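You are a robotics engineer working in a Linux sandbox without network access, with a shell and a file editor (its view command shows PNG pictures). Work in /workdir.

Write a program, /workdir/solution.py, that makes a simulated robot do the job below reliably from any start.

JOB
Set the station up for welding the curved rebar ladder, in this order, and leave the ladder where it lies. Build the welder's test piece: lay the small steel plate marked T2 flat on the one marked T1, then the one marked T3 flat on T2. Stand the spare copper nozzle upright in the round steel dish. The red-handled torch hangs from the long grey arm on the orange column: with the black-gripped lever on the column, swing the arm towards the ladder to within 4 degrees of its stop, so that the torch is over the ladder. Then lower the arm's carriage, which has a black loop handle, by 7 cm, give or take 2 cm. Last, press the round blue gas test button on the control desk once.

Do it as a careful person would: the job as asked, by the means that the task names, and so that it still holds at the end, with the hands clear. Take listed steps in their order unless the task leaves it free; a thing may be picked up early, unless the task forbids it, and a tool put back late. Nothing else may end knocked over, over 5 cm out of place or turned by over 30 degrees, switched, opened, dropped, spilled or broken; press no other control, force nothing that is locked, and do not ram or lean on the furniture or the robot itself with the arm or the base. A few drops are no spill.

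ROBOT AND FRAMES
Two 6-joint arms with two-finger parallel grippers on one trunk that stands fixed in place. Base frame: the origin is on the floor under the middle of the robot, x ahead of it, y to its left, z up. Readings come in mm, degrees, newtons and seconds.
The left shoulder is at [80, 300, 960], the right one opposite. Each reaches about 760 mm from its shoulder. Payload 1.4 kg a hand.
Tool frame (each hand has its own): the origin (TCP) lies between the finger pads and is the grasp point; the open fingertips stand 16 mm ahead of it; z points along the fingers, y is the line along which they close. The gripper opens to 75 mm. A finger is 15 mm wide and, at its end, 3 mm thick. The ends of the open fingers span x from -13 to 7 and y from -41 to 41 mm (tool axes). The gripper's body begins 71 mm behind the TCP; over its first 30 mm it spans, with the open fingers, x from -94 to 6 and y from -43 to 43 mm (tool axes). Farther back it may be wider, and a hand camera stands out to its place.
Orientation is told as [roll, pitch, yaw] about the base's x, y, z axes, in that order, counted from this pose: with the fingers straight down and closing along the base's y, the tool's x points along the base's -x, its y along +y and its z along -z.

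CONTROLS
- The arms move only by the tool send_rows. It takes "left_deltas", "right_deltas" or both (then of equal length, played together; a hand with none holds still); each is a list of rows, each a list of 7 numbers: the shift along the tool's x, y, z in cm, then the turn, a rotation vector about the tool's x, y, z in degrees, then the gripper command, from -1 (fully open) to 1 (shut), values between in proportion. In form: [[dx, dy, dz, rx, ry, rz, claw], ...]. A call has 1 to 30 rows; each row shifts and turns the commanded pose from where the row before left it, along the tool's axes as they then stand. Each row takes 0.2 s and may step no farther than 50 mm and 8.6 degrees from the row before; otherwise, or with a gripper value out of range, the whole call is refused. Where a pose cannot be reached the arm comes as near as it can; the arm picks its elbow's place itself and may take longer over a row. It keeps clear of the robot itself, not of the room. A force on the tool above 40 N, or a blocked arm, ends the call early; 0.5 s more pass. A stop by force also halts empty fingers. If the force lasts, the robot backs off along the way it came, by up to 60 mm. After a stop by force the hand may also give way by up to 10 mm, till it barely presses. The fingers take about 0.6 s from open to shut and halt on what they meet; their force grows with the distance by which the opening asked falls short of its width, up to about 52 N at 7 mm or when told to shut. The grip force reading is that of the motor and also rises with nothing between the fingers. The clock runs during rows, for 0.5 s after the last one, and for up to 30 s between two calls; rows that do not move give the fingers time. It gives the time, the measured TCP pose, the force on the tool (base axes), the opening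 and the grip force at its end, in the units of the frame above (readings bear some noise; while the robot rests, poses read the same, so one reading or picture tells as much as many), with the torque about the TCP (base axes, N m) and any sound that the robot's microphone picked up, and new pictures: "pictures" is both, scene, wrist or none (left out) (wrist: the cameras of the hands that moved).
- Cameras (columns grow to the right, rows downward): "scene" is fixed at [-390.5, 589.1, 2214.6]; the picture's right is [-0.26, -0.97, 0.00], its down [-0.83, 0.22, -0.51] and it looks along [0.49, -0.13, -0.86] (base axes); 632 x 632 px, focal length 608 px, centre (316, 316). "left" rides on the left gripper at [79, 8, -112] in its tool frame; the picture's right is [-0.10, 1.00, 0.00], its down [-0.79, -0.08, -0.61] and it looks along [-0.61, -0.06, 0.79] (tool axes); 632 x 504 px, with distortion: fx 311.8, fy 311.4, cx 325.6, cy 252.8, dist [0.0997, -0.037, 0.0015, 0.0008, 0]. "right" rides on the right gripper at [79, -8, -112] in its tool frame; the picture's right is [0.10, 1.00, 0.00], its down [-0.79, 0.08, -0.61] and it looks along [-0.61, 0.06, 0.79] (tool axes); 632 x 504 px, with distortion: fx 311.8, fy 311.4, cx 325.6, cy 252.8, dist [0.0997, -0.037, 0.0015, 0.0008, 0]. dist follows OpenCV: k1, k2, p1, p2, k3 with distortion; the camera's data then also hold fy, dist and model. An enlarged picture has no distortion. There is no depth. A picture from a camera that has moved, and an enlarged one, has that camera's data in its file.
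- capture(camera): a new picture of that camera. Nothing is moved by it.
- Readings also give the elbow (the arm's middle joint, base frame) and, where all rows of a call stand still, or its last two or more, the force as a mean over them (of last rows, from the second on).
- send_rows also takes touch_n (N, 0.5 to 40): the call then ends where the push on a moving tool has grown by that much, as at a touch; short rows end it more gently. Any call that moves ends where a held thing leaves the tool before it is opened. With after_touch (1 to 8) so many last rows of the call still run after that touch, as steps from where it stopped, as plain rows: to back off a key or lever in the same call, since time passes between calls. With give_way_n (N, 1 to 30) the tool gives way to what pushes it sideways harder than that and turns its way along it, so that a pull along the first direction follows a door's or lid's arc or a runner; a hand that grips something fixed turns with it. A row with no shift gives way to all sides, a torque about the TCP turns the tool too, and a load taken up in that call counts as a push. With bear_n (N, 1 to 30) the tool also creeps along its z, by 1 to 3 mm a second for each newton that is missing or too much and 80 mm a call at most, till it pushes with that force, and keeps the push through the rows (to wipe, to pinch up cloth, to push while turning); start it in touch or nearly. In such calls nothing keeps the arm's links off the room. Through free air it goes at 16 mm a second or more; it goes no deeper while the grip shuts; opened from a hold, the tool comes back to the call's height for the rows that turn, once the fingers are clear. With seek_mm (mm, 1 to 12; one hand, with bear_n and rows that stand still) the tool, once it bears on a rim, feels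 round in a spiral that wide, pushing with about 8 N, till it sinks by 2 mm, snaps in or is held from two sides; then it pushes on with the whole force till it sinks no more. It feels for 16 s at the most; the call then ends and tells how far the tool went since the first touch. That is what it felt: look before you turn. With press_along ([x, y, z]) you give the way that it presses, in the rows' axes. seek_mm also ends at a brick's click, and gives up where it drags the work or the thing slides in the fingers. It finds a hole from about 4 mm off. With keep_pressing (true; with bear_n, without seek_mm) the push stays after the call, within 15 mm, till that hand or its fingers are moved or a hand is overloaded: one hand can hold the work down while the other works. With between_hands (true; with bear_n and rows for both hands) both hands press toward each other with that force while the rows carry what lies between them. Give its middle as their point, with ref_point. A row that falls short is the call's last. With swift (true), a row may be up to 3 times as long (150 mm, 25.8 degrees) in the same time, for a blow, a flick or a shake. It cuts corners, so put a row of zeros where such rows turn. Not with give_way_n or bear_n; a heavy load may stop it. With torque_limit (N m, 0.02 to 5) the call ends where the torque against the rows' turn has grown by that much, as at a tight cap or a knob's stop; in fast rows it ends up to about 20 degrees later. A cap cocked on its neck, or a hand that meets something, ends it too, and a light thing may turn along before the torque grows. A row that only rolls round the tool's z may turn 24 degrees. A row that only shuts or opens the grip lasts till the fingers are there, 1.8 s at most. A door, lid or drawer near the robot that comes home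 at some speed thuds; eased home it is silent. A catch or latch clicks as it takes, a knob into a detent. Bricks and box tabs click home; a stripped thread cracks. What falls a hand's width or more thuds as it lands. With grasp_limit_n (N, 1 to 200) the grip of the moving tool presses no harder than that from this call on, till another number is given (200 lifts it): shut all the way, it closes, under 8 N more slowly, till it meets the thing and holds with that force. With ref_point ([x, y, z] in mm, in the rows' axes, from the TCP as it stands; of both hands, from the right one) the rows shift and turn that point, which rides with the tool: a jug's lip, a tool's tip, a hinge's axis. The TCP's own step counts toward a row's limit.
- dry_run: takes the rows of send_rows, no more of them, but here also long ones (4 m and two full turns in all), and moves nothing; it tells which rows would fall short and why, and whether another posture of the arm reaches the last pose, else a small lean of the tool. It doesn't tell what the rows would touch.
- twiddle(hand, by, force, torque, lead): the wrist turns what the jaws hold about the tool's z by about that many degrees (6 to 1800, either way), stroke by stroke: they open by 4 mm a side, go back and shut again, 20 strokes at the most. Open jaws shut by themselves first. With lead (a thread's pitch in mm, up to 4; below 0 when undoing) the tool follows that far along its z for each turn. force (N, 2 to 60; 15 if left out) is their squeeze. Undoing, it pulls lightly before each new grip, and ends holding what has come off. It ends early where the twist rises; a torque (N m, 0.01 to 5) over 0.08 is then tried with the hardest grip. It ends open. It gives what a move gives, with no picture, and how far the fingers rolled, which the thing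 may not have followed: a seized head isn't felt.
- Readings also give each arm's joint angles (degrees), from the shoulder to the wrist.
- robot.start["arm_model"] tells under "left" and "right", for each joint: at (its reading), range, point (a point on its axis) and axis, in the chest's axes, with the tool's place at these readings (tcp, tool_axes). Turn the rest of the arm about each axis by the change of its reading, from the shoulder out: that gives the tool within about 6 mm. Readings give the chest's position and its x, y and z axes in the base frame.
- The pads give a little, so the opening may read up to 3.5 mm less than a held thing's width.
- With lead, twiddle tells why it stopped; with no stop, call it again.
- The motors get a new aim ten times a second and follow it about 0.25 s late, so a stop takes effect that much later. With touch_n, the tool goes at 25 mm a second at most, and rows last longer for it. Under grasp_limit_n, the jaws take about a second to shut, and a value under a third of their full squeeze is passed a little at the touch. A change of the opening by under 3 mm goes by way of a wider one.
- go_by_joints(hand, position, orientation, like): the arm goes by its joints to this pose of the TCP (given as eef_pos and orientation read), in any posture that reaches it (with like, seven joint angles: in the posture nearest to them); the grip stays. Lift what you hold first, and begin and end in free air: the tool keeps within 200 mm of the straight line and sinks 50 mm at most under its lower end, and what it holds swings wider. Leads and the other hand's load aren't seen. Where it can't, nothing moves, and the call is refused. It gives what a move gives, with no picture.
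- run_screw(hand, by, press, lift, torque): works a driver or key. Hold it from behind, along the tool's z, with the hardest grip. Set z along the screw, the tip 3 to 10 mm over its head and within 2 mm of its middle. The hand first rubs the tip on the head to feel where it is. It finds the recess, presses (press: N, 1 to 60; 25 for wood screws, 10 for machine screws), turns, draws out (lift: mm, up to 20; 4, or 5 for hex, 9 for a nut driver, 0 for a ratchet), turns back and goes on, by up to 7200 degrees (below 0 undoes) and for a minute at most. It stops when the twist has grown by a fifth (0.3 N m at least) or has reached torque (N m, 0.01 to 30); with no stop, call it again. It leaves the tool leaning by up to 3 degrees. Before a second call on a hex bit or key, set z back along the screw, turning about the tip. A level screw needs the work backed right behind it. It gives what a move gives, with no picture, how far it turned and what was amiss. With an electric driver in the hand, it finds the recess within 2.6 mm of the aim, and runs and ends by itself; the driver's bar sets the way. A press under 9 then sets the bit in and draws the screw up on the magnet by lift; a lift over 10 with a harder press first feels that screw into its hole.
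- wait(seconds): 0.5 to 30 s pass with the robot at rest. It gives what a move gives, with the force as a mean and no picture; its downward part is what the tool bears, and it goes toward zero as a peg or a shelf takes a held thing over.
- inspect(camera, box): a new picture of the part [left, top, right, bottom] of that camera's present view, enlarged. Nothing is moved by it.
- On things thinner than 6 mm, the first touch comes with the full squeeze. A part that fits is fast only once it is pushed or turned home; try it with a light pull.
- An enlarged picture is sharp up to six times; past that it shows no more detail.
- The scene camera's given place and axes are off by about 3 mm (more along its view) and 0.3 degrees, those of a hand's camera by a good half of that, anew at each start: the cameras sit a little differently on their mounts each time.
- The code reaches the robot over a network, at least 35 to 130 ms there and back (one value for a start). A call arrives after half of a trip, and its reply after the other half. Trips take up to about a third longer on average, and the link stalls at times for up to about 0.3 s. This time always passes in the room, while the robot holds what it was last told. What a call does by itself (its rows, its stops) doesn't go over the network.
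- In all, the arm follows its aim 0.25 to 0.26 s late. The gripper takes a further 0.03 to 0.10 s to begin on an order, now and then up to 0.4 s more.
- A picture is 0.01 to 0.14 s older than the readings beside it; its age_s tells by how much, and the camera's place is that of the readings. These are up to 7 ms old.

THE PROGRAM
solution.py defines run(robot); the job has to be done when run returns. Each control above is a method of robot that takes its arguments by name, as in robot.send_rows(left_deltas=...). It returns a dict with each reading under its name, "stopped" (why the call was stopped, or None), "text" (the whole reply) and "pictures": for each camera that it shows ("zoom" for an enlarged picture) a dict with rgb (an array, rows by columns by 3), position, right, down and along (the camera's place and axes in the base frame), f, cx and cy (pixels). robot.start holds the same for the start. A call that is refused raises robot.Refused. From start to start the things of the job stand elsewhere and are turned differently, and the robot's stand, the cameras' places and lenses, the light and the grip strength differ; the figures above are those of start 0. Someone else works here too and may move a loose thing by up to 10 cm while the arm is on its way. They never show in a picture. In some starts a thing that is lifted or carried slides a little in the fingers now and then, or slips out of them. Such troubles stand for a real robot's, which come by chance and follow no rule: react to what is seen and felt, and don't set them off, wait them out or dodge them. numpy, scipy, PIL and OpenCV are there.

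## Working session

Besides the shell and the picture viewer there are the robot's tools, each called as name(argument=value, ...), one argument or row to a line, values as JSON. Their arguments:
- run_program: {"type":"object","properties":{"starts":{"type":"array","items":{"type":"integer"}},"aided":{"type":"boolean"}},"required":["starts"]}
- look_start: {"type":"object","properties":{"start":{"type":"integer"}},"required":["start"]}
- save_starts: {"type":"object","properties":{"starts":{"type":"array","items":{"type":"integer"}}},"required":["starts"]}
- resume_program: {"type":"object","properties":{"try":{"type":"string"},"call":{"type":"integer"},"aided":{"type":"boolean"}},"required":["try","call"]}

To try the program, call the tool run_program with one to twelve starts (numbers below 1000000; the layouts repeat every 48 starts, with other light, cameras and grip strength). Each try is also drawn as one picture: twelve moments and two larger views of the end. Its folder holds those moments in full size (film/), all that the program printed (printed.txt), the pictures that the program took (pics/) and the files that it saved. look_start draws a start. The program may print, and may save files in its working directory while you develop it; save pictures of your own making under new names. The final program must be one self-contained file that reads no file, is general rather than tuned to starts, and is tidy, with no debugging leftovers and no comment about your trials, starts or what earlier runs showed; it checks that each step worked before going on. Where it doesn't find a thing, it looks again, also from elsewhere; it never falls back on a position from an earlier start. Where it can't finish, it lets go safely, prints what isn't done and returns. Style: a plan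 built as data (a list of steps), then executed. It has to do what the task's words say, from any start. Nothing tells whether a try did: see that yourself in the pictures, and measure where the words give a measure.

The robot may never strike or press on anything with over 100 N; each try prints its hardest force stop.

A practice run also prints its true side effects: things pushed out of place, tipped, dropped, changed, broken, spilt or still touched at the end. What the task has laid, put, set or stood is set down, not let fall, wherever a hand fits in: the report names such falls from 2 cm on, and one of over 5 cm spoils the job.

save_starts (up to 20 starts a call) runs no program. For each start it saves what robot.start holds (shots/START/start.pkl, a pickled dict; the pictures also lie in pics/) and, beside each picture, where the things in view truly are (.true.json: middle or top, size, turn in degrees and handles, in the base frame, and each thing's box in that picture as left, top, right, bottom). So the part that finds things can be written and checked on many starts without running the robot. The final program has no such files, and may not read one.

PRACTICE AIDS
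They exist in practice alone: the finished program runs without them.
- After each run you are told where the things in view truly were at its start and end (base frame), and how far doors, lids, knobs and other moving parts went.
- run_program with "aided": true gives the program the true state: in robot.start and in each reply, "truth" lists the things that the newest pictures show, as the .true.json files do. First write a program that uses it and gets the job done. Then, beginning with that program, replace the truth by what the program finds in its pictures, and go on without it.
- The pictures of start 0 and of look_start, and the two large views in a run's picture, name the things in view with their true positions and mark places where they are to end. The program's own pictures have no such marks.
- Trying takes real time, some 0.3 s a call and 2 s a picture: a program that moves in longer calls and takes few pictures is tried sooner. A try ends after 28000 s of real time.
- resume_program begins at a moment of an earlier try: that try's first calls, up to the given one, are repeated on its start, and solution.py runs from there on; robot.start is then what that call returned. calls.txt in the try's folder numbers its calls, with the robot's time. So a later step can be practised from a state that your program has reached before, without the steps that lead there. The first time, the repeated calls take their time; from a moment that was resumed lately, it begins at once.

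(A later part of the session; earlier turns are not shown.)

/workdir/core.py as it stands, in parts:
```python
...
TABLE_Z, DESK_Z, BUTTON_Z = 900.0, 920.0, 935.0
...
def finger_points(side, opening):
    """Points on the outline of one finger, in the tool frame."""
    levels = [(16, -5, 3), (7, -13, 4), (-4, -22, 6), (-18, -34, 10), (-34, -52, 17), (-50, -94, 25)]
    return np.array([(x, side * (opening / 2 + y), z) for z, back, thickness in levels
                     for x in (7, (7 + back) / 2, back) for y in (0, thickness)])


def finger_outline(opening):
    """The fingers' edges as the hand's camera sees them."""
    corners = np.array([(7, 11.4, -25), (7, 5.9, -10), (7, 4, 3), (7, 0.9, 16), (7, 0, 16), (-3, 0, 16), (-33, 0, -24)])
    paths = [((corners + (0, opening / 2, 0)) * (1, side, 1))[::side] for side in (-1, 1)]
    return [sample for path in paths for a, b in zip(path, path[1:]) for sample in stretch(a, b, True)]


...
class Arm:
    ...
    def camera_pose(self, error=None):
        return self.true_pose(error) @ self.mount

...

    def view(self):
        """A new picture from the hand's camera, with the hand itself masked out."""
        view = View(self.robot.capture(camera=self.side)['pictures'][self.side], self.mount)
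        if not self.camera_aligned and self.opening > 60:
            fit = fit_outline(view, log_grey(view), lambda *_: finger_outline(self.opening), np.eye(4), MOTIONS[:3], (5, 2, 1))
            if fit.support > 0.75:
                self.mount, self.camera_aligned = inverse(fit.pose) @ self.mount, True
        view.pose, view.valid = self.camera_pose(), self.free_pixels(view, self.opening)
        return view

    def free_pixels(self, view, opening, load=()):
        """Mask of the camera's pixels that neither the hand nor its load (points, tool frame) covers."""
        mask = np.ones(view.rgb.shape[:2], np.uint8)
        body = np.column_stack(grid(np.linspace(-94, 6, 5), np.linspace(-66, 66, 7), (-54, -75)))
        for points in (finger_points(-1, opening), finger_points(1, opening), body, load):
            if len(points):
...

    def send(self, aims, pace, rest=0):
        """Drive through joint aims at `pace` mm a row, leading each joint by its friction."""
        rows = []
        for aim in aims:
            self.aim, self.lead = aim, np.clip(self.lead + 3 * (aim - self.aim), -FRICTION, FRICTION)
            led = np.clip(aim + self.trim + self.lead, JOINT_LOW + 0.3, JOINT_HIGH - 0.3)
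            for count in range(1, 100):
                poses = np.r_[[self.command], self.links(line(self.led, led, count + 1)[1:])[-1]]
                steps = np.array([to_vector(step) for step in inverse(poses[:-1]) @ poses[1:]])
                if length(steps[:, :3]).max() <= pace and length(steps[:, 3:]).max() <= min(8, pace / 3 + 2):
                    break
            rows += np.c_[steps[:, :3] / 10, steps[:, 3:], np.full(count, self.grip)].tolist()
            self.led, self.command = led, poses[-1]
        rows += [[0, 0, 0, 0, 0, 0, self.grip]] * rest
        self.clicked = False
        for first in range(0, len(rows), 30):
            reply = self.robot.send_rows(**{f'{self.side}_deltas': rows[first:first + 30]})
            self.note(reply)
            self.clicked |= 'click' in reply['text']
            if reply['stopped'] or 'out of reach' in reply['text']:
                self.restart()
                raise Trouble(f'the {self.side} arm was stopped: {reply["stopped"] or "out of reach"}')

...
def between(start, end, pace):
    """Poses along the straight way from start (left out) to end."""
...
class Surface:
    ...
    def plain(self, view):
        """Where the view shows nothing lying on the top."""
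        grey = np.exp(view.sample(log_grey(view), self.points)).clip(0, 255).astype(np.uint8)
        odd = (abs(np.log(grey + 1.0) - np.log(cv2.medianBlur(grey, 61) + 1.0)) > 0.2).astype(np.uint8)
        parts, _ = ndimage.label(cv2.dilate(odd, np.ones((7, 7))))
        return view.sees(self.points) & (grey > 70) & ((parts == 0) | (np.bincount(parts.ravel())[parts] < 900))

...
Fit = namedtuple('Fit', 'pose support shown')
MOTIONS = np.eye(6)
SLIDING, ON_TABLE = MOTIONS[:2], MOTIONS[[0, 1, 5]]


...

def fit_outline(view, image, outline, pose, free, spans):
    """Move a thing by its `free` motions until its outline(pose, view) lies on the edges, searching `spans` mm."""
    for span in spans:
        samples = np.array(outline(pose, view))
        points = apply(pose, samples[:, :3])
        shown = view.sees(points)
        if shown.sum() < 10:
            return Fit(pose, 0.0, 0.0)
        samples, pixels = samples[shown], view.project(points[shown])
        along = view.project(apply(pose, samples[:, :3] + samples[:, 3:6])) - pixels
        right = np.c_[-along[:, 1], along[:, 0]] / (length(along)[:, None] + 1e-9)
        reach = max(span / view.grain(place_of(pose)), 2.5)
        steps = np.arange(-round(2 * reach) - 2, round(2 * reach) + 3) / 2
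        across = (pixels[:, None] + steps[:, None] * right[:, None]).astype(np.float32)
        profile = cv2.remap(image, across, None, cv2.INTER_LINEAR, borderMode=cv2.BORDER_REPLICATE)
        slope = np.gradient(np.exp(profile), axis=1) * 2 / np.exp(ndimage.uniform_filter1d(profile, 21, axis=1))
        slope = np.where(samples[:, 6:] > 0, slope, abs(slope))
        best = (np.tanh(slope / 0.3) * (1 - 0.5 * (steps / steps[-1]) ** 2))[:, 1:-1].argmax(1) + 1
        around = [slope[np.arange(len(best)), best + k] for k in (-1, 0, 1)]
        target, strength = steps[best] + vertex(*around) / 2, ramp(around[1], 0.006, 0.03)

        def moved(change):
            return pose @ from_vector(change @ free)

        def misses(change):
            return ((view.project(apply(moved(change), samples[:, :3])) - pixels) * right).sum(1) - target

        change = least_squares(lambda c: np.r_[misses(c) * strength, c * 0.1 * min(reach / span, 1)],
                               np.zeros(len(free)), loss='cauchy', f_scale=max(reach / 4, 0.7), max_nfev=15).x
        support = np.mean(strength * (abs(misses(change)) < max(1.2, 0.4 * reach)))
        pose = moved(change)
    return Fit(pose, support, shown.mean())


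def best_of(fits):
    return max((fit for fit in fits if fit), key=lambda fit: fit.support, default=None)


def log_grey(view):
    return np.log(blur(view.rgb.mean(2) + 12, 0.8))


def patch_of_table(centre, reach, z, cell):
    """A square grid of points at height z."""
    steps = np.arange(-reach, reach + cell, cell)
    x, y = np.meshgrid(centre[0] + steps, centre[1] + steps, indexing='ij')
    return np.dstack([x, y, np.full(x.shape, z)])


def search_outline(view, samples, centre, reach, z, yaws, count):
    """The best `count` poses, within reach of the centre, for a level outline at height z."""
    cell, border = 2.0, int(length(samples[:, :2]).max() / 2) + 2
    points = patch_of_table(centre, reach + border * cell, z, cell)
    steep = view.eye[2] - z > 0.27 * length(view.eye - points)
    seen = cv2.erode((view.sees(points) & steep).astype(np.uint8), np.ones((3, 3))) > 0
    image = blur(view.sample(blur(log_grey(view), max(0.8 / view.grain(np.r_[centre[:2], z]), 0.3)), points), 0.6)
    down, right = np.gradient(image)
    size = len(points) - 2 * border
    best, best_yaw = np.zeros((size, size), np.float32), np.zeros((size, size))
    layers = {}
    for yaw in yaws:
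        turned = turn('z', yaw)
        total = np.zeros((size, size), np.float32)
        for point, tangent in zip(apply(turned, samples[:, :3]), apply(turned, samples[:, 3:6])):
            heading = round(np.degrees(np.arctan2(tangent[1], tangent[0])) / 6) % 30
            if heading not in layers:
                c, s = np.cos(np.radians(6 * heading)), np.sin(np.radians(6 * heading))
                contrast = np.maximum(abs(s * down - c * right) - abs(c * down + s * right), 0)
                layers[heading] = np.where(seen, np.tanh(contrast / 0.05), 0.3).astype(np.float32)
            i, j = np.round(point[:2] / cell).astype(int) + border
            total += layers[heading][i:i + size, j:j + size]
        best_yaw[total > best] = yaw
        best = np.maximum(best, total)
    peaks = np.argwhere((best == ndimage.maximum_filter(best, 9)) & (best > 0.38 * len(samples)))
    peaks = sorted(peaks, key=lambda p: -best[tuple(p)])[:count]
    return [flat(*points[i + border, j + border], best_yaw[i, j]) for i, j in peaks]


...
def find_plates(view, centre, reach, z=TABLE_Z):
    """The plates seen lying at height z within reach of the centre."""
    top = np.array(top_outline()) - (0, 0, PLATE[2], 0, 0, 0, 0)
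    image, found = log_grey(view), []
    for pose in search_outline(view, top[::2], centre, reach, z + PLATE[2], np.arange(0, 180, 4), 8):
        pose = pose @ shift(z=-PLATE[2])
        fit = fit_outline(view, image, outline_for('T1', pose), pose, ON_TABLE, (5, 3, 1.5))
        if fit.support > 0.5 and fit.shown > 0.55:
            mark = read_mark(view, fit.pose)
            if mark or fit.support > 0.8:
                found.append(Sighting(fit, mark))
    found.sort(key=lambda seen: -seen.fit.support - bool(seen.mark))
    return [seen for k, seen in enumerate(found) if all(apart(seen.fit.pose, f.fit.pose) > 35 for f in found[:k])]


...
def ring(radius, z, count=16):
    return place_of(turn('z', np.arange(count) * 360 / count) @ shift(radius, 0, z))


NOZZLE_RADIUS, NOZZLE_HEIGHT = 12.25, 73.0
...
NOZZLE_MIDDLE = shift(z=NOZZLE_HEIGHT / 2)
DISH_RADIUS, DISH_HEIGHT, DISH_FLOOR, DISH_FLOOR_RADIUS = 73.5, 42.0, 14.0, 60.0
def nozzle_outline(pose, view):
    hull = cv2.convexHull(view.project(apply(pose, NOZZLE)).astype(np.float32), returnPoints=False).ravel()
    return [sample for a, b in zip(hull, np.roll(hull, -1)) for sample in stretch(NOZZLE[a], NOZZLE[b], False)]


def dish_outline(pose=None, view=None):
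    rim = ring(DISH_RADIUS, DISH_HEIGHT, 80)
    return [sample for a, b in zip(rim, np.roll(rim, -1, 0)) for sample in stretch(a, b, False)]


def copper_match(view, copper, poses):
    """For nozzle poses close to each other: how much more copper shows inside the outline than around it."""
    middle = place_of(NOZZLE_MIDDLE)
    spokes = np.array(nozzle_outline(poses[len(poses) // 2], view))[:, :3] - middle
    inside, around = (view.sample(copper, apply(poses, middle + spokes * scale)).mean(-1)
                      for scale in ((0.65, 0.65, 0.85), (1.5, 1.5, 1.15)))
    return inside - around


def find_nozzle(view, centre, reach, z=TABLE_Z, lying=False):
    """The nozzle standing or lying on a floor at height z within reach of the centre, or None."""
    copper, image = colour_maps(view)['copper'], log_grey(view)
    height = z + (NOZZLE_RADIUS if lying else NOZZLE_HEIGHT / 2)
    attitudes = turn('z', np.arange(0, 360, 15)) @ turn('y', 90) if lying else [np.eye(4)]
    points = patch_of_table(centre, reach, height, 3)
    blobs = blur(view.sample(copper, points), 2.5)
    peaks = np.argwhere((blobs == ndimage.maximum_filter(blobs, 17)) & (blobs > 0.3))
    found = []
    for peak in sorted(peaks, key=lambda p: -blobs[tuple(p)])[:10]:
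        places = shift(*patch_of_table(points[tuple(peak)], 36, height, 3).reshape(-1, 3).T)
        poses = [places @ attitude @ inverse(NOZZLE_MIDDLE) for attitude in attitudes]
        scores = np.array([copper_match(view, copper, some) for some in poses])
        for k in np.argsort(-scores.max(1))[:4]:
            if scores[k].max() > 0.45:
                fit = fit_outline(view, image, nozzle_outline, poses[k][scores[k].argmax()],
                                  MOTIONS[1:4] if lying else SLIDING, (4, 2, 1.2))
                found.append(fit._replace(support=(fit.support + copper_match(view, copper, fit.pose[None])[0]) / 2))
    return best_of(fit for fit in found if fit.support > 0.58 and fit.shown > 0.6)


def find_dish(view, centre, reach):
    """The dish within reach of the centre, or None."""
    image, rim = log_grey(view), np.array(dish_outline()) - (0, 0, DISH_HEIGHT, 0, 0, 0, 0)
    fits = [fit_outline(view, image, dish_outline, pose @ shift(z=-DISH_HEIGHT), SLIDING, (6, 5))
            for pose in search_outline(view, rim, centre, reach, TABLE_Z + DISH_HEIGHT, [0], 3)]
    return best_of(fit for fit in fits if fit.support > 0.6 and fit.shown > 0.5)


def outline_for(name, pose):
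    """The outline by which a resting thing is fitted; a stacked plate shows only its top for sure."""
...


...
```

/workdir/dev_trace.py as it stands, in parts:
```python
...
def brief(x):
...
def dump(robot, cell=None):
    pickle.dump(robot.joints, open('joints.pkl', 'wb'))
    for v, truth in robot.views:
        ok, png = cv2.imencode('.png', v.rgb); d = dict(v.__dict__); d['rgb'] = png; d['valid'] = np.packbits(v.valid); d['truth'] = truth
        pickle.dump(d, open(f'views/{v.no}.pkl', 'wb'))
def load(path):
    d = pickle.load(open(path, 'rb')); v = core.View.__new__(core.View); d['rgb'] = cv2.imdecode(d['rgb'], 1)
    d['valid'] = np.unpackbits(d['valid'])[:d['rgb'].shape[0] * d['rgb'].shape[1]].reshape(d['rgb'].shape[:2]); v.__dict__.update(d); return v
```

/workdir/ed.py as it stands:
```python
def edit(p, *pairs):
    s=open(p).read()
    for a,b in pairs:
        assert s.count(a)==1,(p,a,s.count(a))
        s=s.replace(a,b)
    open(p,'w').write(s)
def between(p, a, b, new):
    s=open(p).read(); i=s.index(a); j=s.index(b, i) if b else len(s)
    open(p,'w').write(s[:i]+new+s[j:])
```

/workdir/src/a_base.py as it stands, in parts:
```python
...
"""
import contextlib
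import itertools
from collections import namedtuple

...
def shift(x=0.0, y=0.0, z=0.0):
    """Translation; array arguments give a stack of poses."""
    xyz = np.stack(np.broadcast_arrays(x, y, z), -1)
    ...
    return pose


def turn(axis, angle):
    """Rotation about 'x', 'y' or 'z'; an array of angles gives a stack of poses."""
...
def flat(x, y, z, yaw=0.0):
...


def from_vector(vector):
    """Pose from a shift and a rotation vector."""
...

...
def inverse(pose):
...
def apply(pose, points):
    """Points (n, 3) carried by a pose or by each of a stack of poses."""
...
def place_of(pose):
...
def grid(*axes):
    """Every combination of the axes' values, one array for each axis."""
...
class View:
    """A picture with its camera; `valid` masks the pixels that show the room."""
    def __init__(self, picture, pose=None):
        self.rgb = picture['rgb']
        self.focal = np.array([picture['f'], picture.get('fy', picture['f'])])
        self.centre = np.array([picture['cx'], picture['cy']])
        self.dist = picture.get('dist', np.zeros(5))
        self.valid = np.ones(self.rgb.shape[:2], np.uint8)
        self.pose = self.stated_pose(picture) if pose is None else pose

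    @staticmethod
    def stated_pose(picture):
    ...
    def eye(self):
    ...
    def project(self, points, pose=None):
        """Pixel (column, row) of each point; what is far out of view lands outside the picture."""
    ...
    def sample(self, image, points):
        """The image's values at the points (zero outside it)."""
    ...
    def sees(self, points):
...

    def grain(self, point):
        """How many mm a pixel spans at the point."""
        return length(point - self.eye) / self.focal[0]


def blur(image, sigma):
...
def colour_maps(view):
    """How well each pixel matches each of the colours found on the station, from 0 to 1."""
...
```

```bash
cd /workdir; cp -r src src_v1; python3 - <<'EOF'
from ed import *
edit('src/a_base.py',
("import contextlib\n", "import contextlib\nimport copy\n"),
("""        self.pose = self.stated_pose(picture) if pose is None else pose
""", """        self.pose = self.stated_pose(picture) if pose is None else pose
        self.located = False
"""),
("""    def grain(self, point):""", """    def without(self, shapes, margin):
        \"\"\"The view with these convex shapes, and `margin` pixels around them, masked out.\"\"\"
        mask, view = np.ones_like(self.valid), copy.copy(self)
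        for points in shapes:
            cv2.fillConvexPoly(mask, cv2.convexHull(self.project(points).astype(np.int32)), 0)
        view.valid = self.valid & cv2.erode(mask, np.ones((2 * margin + 1,) * 2))
        return view

    def grain(self, point):"""))
between('src/c_arm.py', "    def view(self):", "    def send(", '''    def view(self):
        """A new picture from the hand's camera, with the hand itself masked out."""
        view = View(self.robot.capture(camera=self.side)['pictures'][self.side], self.mount)
        if not self.camera_aligned and self.opening > 60:
            outline = finger_outline(self.opening)
            fit = fit_outline(view, lambda *_: outline, np.eye(4), motions(x=20, y=20, z=20), (5, 2, 1))
            if fit.support > 0.75:
                self.mount, self.camera_aligned = inverse(fit.pose) @ self.mount, True
        body = np.column_stack(grid(np.linspace(-94, 6, 5), np.linspace(-66, 66, 7), (-54, -75)))
        view.pose = self.mount
        view = view.without([finger_points(-1, self.opening), finger_points(1, self.opening), body], 6)
        view.pose, view.valid[:, :8] = self.camera_pose(), 0
        return view

''')
edit('src/a_base.py',
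("""        self.located = False
""", """        self.grey = np.log(blur(self.rgb.mean(2) + 12, 0.8))
        self.located = False
"""))
edit('src/d_vision.py',
("np.exp(view.sample(log_grey(view), self.points))", "np.exp(view.sample(view.grey, self.points))"),
("""def log_grey(view):
    return np.log(blur(view.rgb.mean(2) + 12, 0.8))


""", ""),
("blur(log_grey(view), max(", "blur(view.grey, max("),
("""    image, found = log_grey(view), []
""", """    found = []
"""),
("fit_outline(view, image, outline_for('T1', pose), pose, ON_TABLE, (5, 3, 1.5))", "fit_outline(view, outline_for('T1', pose), pose, motions(x=20, y=20, yaw=20), (5, 3, 1.5))"),
("""    image, rim = log_grey(view), np.array(dish_outline()) - (0, 0, DISH_HEIGHT, 0, 0, 0, 0)
    fits = [fit_outline(view, image, dish_outline, pose @ shift(z=-DISH_HEIGHT), SLIDING, (6, 5))""",
"""    rim = np.array(dish_outline()) - (0, 0, DISH_HEIGHT, 0, 0, 0, 0)
    fits = [fit_outline(view, dish_outline, pose @ shift(z=-DISH_HEIGHT), motions(x=20, y=20), (6, 5))"""),
("""MOTIONS = np.eye(6)
SLIDING, ON_TABLE = MOTIONS[:2], MOTIONS[[0, 1, 5]]
""", """

def motions(x=0, y=0, z=0, roll=0, pitch=0, yaw=0):
    \"\"\"The ways in which a thing may lie off its supposed pose, each as large as is to be expected.\"\"\"
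    sizes = np.array([x, y, z, roll, pitch, yaw], float)
    return np.diag(sizes)[sizes > 0]
"""),
("""def fit_outline(view, image, outline, pose, free, spans):
    \"\"\"Move a thing by its `free` motions until its outline(pose, view) lies on the edges, searching `spans` mm.\"\"\"
    for span in spans:
""", """def fit_outline(view, outline, start, free, spans):
    \"\"\"Move a thing by its `free` motions until its outline(pose, view) lies on the edges, searching `spans` mm.\"\"\"
    pose, change = start, np.zeros(len(free))
    for span in spans:
"""),
("cv2.remap(image, across,", "cv2.remap(view.grey, across,"),
("""        def moved(change):
            return pose @ from_vector(change @ free)

        def misses(change):
            return ((view.project(apply(moved(change), samples[:, :3])) - pixels) * right).sum(1) - target

        change = least_squares(lambda c: np.r_[misses(c) * strength, c * 0.1 * min(reach / span, 1)],
                               np.zeros(len(free)), loss='cauchy', f_scale=max(reach / 4, 0.7), max_nfev=15).x
        support = np.mean(strength * (abs(misses(change)) < max(1.2, 0.4 * reach)))
        pose = moved(change)
""", """        def misses(change):
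            moved = apply(start @ from_vector(change @ free), samples[:, :3])
            return ((view.project(moved) - pixels) * right).sum(1) - target

        def residuals(change):
            off = misses(change) * strength / max(reach / 4, 0.7)
            return np.r_[np.sign(off) * np.sqrt(np.log1p(off * off)), 2 * change]

        change = least_squares(residuals, change, max_nfev=15).x
        support = np.mean(strength * (abs(misses(change)) < max(1.2, 0.4 * reach)))
        pose = start @ from_vector(change @ free)
"""))
between('src/d_vision.py', "def copper_match(", "def find_dish(", '''def dish_wall(pose, view):
    """The pieces of the dish's wall that stand between the camera and its floor."""
    rim, foot = (apply(pose, ring(radius, z, 24)) for radius, z in ((DISH_RADIUS, DISH_HEIGHT), (DISH_FLOOR_RADIUS, 0)))
    pieces = np.stack([rim, foot, np.roll(rim, 1, 0), np.roll(foot, 1, 0)], 1)
    return pieces[(pieces.mean(1) - place_of(pose))[:, :2] @ (view.eye - place_of(pose))[:2] > 0]


def copper_match(view, copper, poses):
    """For nozzle poses close to each other: how much more copper shows inside the outline than around it."""
    middle = place_of(NOZZLE_MIDDLE)
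    spokes = np.array(nozzle_outline(poses[len(poses) // 2], view))[:, :3] - middle
    inside, around = (view.sample(copper, points).mean(-1) / np.maximum(view.sees(points).mean(-1), 0.5)
                      for points in (apply(poses, middle + spokes * scale) for scale in ((0.65, 0.65, 0.85), (1.5, 1.5, 1.15))))
    return inside - around


def find_nozzle(view, centre, reach, z=TABLE_Z, lying=False):
    """The nozzle standing or lying on a floor at height z within reach of the centre, or None."""
    copper = colour_maps(view)['copper']
    height = z + (NOZZLE_RADIUS if lying else NOZZLE_HEIGHT / 2)
    attitudes = turn('z', np.arange(0, 360, 15)) @ turn('y', 90) if lying else [np.eye(4)]
    free = motions(y=20, z=20, roll=20) if lying else motions(x=20, y=20)
    points = patch_of_table(centre, reach, height, 3)
    levels = [(0, 1)] if lying else [(-26, 0.25), (-8, 0.25), (10, 0.25), (28, 0.25), (55, -0.3)]
    blobs = blur(sum(weight * view.sample(copper, points + (0, 0, up)) for up, weight in levels), 2)
    peaks = np.argwhere((blobs == ndimage.maximum_filter(blobs, 17)) & (blobs > 0.25))
    found = []
    for peak in sorted(peaks, key=lambda p: -blobs[tuple(p)])[:10]:
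        places = shift(*patch_of_table(points[tuple(peak)], 36, height, 3).reshape(-1, 3).T)
        poses = [places @ attitude @ inverse(NOZZLE_MIDDLE) for attitude in attitudes]
        scores = np.array([copper_match(view, copper, some) for some in poses])
        for k in np.argsort(-scores.max(1))[:4]:
            if scores[k].max() > 0.45:
                fit = fit_outline(view, nozzle_outline, poses[k][scores[k].argmax()], free, (4, 2, 1.2))
                found.append(fit._replace(support=(fit.support + copper_match(view, copper, fit.pose[None])[0]) / 2))
    return best_of(fit for fit in found if fit.support > 0.58 and fit.shown > 0.45)


''')
edit('dev_trace.py', ("def fit_outline(view, image, outline, pose, free, spans):\n        r = fo(view, image, outline, pose, free, spans)", "def fit_outline(view, outline, pose, free, spans):\n        r = fo(view, outline, pose, free, spans)"),
("d['truth'] = truth", "d['truth'] = truth; d.pop('grey', None)"),
("v.__dict__.update(d); return v", "v.__dict__.update(d); v.grey = np.log(core.blur(v.rgb.mean(2) + 12, 0.8)); return v"))
EOF
cat src/[a-y]_*.py > core.py
cat > t23.py <<'EOF'
from core import *
import dev_trace
for run, n, c, z in (('022_start6',116,(718,-421),900),('022_start6',118,(718,-421),900),('022_start6',227,(718,-421),900),('022_start6',303,(718,-421),900),('022_start7',164,(755,-445),914),('022_start7',166,(755,-445),914)):
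    v = dev_trace.load(f'runs/{run}/views/{n}.pkl'); pose = flat(*c, z)
    if z > 900: v = v.without(dish_wall(flat(752,-447,900), v), 3)
    print(n, dev_trace.brief(find_nozzle(v, place_of(pose), 150, z)))
for run, n, p in (('022_start6',231,flat(725,-421,900)),('022_start6',290,flat(725,-421,900)),('022_start7',183,flat(760.9,-445.3,914))):
    v = dev_trace.load(f'runs/{run}/views/{n}.pkl')
    for sz in (0, 2, 4):
        print(n, sz, dev_trace.brief(fit_outline(v, nozzle_outline, p, motions(x=5,y=5,z=sz), (7,4,2,1.2))))
for run, n, p in (('022_start1',81,flat(604.5,-165.6,900,103)),('022_start1',98,flat(577.8,-67.3,910,167)),('022_start1',46,flat(576,-64,900,5)),('022_start1',25,flat(659.8,76.3,900,4))):
    v = dev_trace.load(f'runs/{run}/views/{n}.pkl')
    for sz in (0, 2, 4):
        print(n, sz, dev_trace.brief(fit_outline(v, outline_for('T1', p), p, motions(x=5,y=5,z=sz,yaw=3), (7,4,2,1.2))), dev_trace.brief(fit_outline(v, plate_outline, p, motions(x=5,y=5,z=sz,yaw=3), (7,4,2,1.2))))
EOF
python3 t23.py
```

```text
116 Fit(<718.8 -421.0 900.0 y0 t0.0> sup=0.89 shown=1.00)
118 Fit(<718.7 -421.2 900.0 y0 t0.0> sup=0.86 shown=1.00)
227 Fit(<718.7 -421.2 900.0 y0 t0.0> sup=0.83 shown=1.00)
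303 Fit(<718.8 -420.8 900.0 y0 t0.0> sup=0.88 shown=1.00)
164 Fit(<861.7 -467.1 914.0 y0 t0.0> sup=0.61 shown=1.00)
166 Fit(<818.7 -425.7 914.0 y0 t0.0> sup=0.71 shown=1.00)
231 0 Fit(<714.4 -420.6 900.0 y0 t0.0> sup=0.77 shown=0.77)
231 2 Fit(<714.1 -420.5 898.2 y0 t0.0> sup=0.85 shown=0.76)
231 4 Fit(<714.4 -420.6 898.1 y0 t0.0> sup=0.83 shown=0.76)
290 0 Fit(<714.0 -421.6 900.0 y0 t0.0> sup=0.72 shown=0.87)
290 2 Fit(<713.5 -421.5 901.5 y0 t0.0> sup=0.81 shown=0.87)
290 4 Fit(<713.3 -421.5 901.5 y0 t0.0> sup=0.81 shown=0.87)
183 0 Fit(<754.7 -448.0 914.0 y0 t0.0> sup=0.65 shown=1.00)
183 2 Fit(<758.1 -448.7 914.5 y0 t0.0> sup=0.70 shown=1.00)
183 4 Fit(<761.2 -449.3 916.1 y0 t0.0> sup=0.70 shown=1.00)
81 0 Fit(<601.0 -165.6 900.0 y103 t0.0> sup=0.73 shown=1.00) Fit(<601.0 -165.6 900.0 y103 t0.0> sup=0.73 shown=1.00)
81 2 Fit(<606.0 -162.4 897.6 y103 t0.0> sup=0.89 shown=1.00) Fit(<606.0 -162.4 897.6 y103 t0.0> sup=0.89 shown=1.00)
81 4 Fit(<606.1 -162.4 897.5 y103 t0.0> sup=0.89 shown=1.00) Fit(<606.1 -162.4 897.5 y103 t0.0> sup=0.89 shown=1.00)
98 0 Fit(<583.3 -58.7 910.0 y168 t0.0> sup=0.53 shown=0.92) Fit(<583.4 -57.7 910.0 y167 t0.0> sup=0.51 shown=0.92)
98 2 Fit(<582.5 -63.5 913.0 y168 t0.0> sup=0.88 shown=0.88) Fit(<582.7 -62.4 912.9 y167 t0.0> sup=0.84 shown=0.89)
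98 4 Fit(<582.5 -63.6 913.0 y168 t0.0> sup=0.91 shown=0.86) Fit(<582.7 -62.4 913.0 y167 t0.0> sup=0.84 shown=0.89)
46 0 Fit(<576.2 -63.8 900.0 y6 t0.0> sup=0.73 shown=1.00) Fit(<576.2 -63.8 900.0 y6 t0.0> sup=0.73 shown=1.00)
46 2 Fit(<577.3 -64.2 899.4 y6 t0.0> sup=0.77 shown=1.00) Fit(<577.3 -64.2 899.4 y6 t0.0> sup=0.77 shown=1.00)
46 4 Fit(<577.3 -64.2 899.3 y6 t0.0> sup=0.77 shown=1.00) Fit(<577.3 -64.2 899.3 y6 t0.0> sup=0.77 shown=1.00)
25 0 Fit(<659.9 76.3 900.0 y5 t0.0> sup=0.80 shown=1.00) Fit(<659.9 76.3 900.0 y5 t0.0> sup=0.80 shown=1.00)
25 2 Fit(<662.1 76.6 898.8 y5 t0.0> sup=1.00 shown=1.00) Fit(<662.1 76.6 898.8 y5 t0.0> sup=1.00 shown=1.00)
25 4 Fit(<662.1 76.6 898.8 y5 t0.0> sup=1.00 shown=1.00) Fit(<662.1 76.6 898.8 y5 t0.0> sup=1.00 shown=1.00)
```

```bash
cd /workdir; cat > t23.py <<'EOF'
from core import *
import dev_trace
for run, n in (('022_start7',164),('022_start7',166),('022_start7',179),('022_start7',183),('022_start7',242),('022_start7',244)):
    v = dev_trace.load(f'runs/{run}/views/{n}.pkl')
    for dish in (flat(752,-447,900), flat(745.7,-444.6,900)):
        w = v.without(dish_wall(dish, v), 3)
        print(n, dev_trace.brief(find_nozzle(w, place_of(dish), 30, 914)), dev_trace.brief(find_nozzle(w, place_of(dish), 150, 900)), dev_trace.brief(find_nozzle(w, place_of(dish), 150, 900, True)), dev_trace.brief(find_nozzle(w, place_of(dish), 30, 914, True)))
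    print('   dish', dev_trace.brief(find_dish(v, place_of(dish), 100)))
EOF
python3 t23.py; grep -n "dish<" runs/022_start7/log.txt | grep -o "dish<[^>]*>" | tr '\n' ' '; grep -o "T1<[^>]*>" runs/022_start7/log.txt | head -3
```

```text
164 Fit(<755.6 -444.4 914.0 y0 t0.0> sup=0.89 shown=0.78) Fit(<748.9 -442.9 900.0 y0 t0.0> sup=0.75 shown=0.63) None Fit(<800.4 -447.4 926.2 y180 t90.0> sup=0.73 shown=0.74)
164 Fit(<756.2 -444.5 914.0 y0 t0.0> sup=0.86 shown=0.82) Fit(<749.0 -442.9 900.0 y0 t0.0> sup=0.71 shown=0.66) Fit(<898.1 -473.2 912.2 y165 t90.0> sup=0.59 shown=1.00) None
   dish None
166 Fit(<747.3 -449.8 914.0 y0 t0.0> sup=0.85 shown=0.77) None None Fit(<799.5 -432.6 926.2 y-165 t90.0> sup=0.67 shown=0.74)
166 Fit(<780.5 -438.9 914.0 y0 t0.0> sup=0.93 shown=0.94) None None Fit(<782.4 -433.2 926.2 y-150 t90.0> sup=0.72 shown=0.66)
   dish None
179 Fit(<743.2 -442.4 914.0 y0 t0.0> sup=0.93 shown=1.00) Fit(<775.3 -448.8 900.0 y0 t0.0> sup=0.74 shown=1.00) Fit(<891.0 -473.7 912.2 y-15 t90.0> sup=0.70 shown=1.00) Fit(<799.1 -453.4 926.2 y165 t90.0> sup=0.76 shown=1.00)
179 Fit(<743.2 -442.4 914.0 y0 t0.0> sup=0.94 shown=1.00) Fit(<775.6 -448.8 900.0 y0 t0.0> sup=0.74 shown=1.00) Fit(<818.6 -452.0 912.2 y0 t90.0> sup=0.58 shown=1.00) Fit(<799.1 -453.4 926.2 y165 t90.0> sup=0.77 shown=1.00)
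   dish Fit(<752.4 -447.5 900.0 y0 t0.0> sup=0.81 shown=1.00)
183 Fit(<750.9 -447.2 914.0 y0 t0.0> sup=0.87 shown=0.78) Fit(<748.9 -446.7 900.0 y0 t0.0> sup=0.73 shown=0.65) None Fit(<800.7 -457.8 926.2 y165 t90.0> sup=0.64 shown=0.81)
183 Fit(<785.7 -449.1 914.0 y0 t0.0> sup=0.66 shown=1.00) Fit(<748.9 -446.7 900.0 y0 t0.0> sup=0.70 shown=0.68) None None
   dish None
242 Fit(<747.5 -446.8 914.0 y0 t0.0> sup=0.94 shown=1.00) Fit(<787.8 -455.1 900.0 y0 t0.0> sup=0.75 shown=1.00) None Fit(<802.4 -454.9 926.2 y180 t90.0> sup=0.77 shown=1.00)
242 Fit(<747.7 -446.9 914.0 y0 t0.0> sup=0.94 shown=1.00) Fit(<787.5 -452.2 900.0 y0 t0.0> sup=0.73 shown=1.00) None Fit(<802.4 -454.9 926.2 y180 t90.0> sup=0.79 shown=1.00)
   dish Fit(<752.2 -447.3 900.0 y0 t0.0> sup=0.83 shown=1.00)
244 Fit(<747.7 -447.0 914.0 y0 t0.0> sup=0.93 shown=1.00) Fit(<782.5 -451.9 900.0 y0 t0.0> sup=0.69 shown=1.00) None Fit(<803.4 -455.2 926.2 y180 t90.0> sup=0.77 shown=1.00)
244 Fit(<747.7 -447.0 914.0 y0 t0.0> sup=0.92 shown=1.00) Fit(<779.5 -451.8 900.0 y0 t0.0> sup=0.69 shown=1.00) None Fit(<807.5 -459.3 926.2 y165 t90.0> sup=0.78 shown=1.00)
   dish Fit(<752.4 -447.3 900.0 y0 t0.0> sup=0.79 shown=1.00)
dish<753.3 -447.8 900.0 y0 t0.0> dish<752.8 -447.1 900.0 y0 t0.0> dish<752.3 -447.1 900.0 y0 t0.0> T1<499.3 -66.9 900.0 y140 t0.0>
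T1<499.3 -66.7 900.0 y140 t0.0>
```

```bash
cd /workdir; cat t15.py
```

```text
from core import *
import pickle,time,sys
from t2 import stat
from tab import things
class Rb: pass
class Tb:
    def bare_around(self,x,y): return np.full(len(x),100.)
def make(s):
    p,yaw=stat(s)
    rb=Rb();rb.start=pickle.load(open(f'shots/{s}/start.pkl','rb'))
    c=Cell(rb);c.station=flat(*p,0,yaw);c.table=Tb();c.boom=Boom(25,1258)
    th=things(s);cs=[t for t in th if 'coupon' in t['name']]
    for n,t in zip(['T2','T1','T3'],cs): c.places[n]=flat(*t['centre'][:2],900,t['yaw'])
    for t in th:
        for n in('nozzle','dish'):
            if n in t['name']: c.places[n]=shift(*t['centre'][:2],900)
    return c
def lean(g): return round(np.degrees(np.arccos(-g[2,2])))
if __name__=='__main__':
  for s in (map(int,sys.argv[1:]) if sys.argv[1:] else range(36)):
    c=make(s if s not in(17,19) else s+48);o=[];t=time.time()
    for n,b in (('T2','T1'),('T3','T2'),('nozzle','dish')):
        for leg in range(3):
            m=plan_move(c,n,b)
            if m is None:
                o.append(n+':NONE');c.places[n]=c.places[b]@shift(z=10);break
            goal=m.spot if m.spot is not None else best_goal(c,m.arm,n,*goals_on(c,b),m.tool,m.opening)
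            e=to_vector(inverse(c.places[b])@goal)
            o.append(f"{n[:2]}:{m.arm.side[0]}{int(m.opening)} L{lean(m.tool)} c{m.cost:.0f}"+(f" y{abs(wrap(e[5],180))*(b!='dish'):.0f} d{length(e[:2]):.0f}" if m.spot is None else ' >>'))
            c.places[n]=goal
            if m.spot is None: break
    print(s,' | '.join(o),f'{time.time()-t:.0f}s',flush=True)
```

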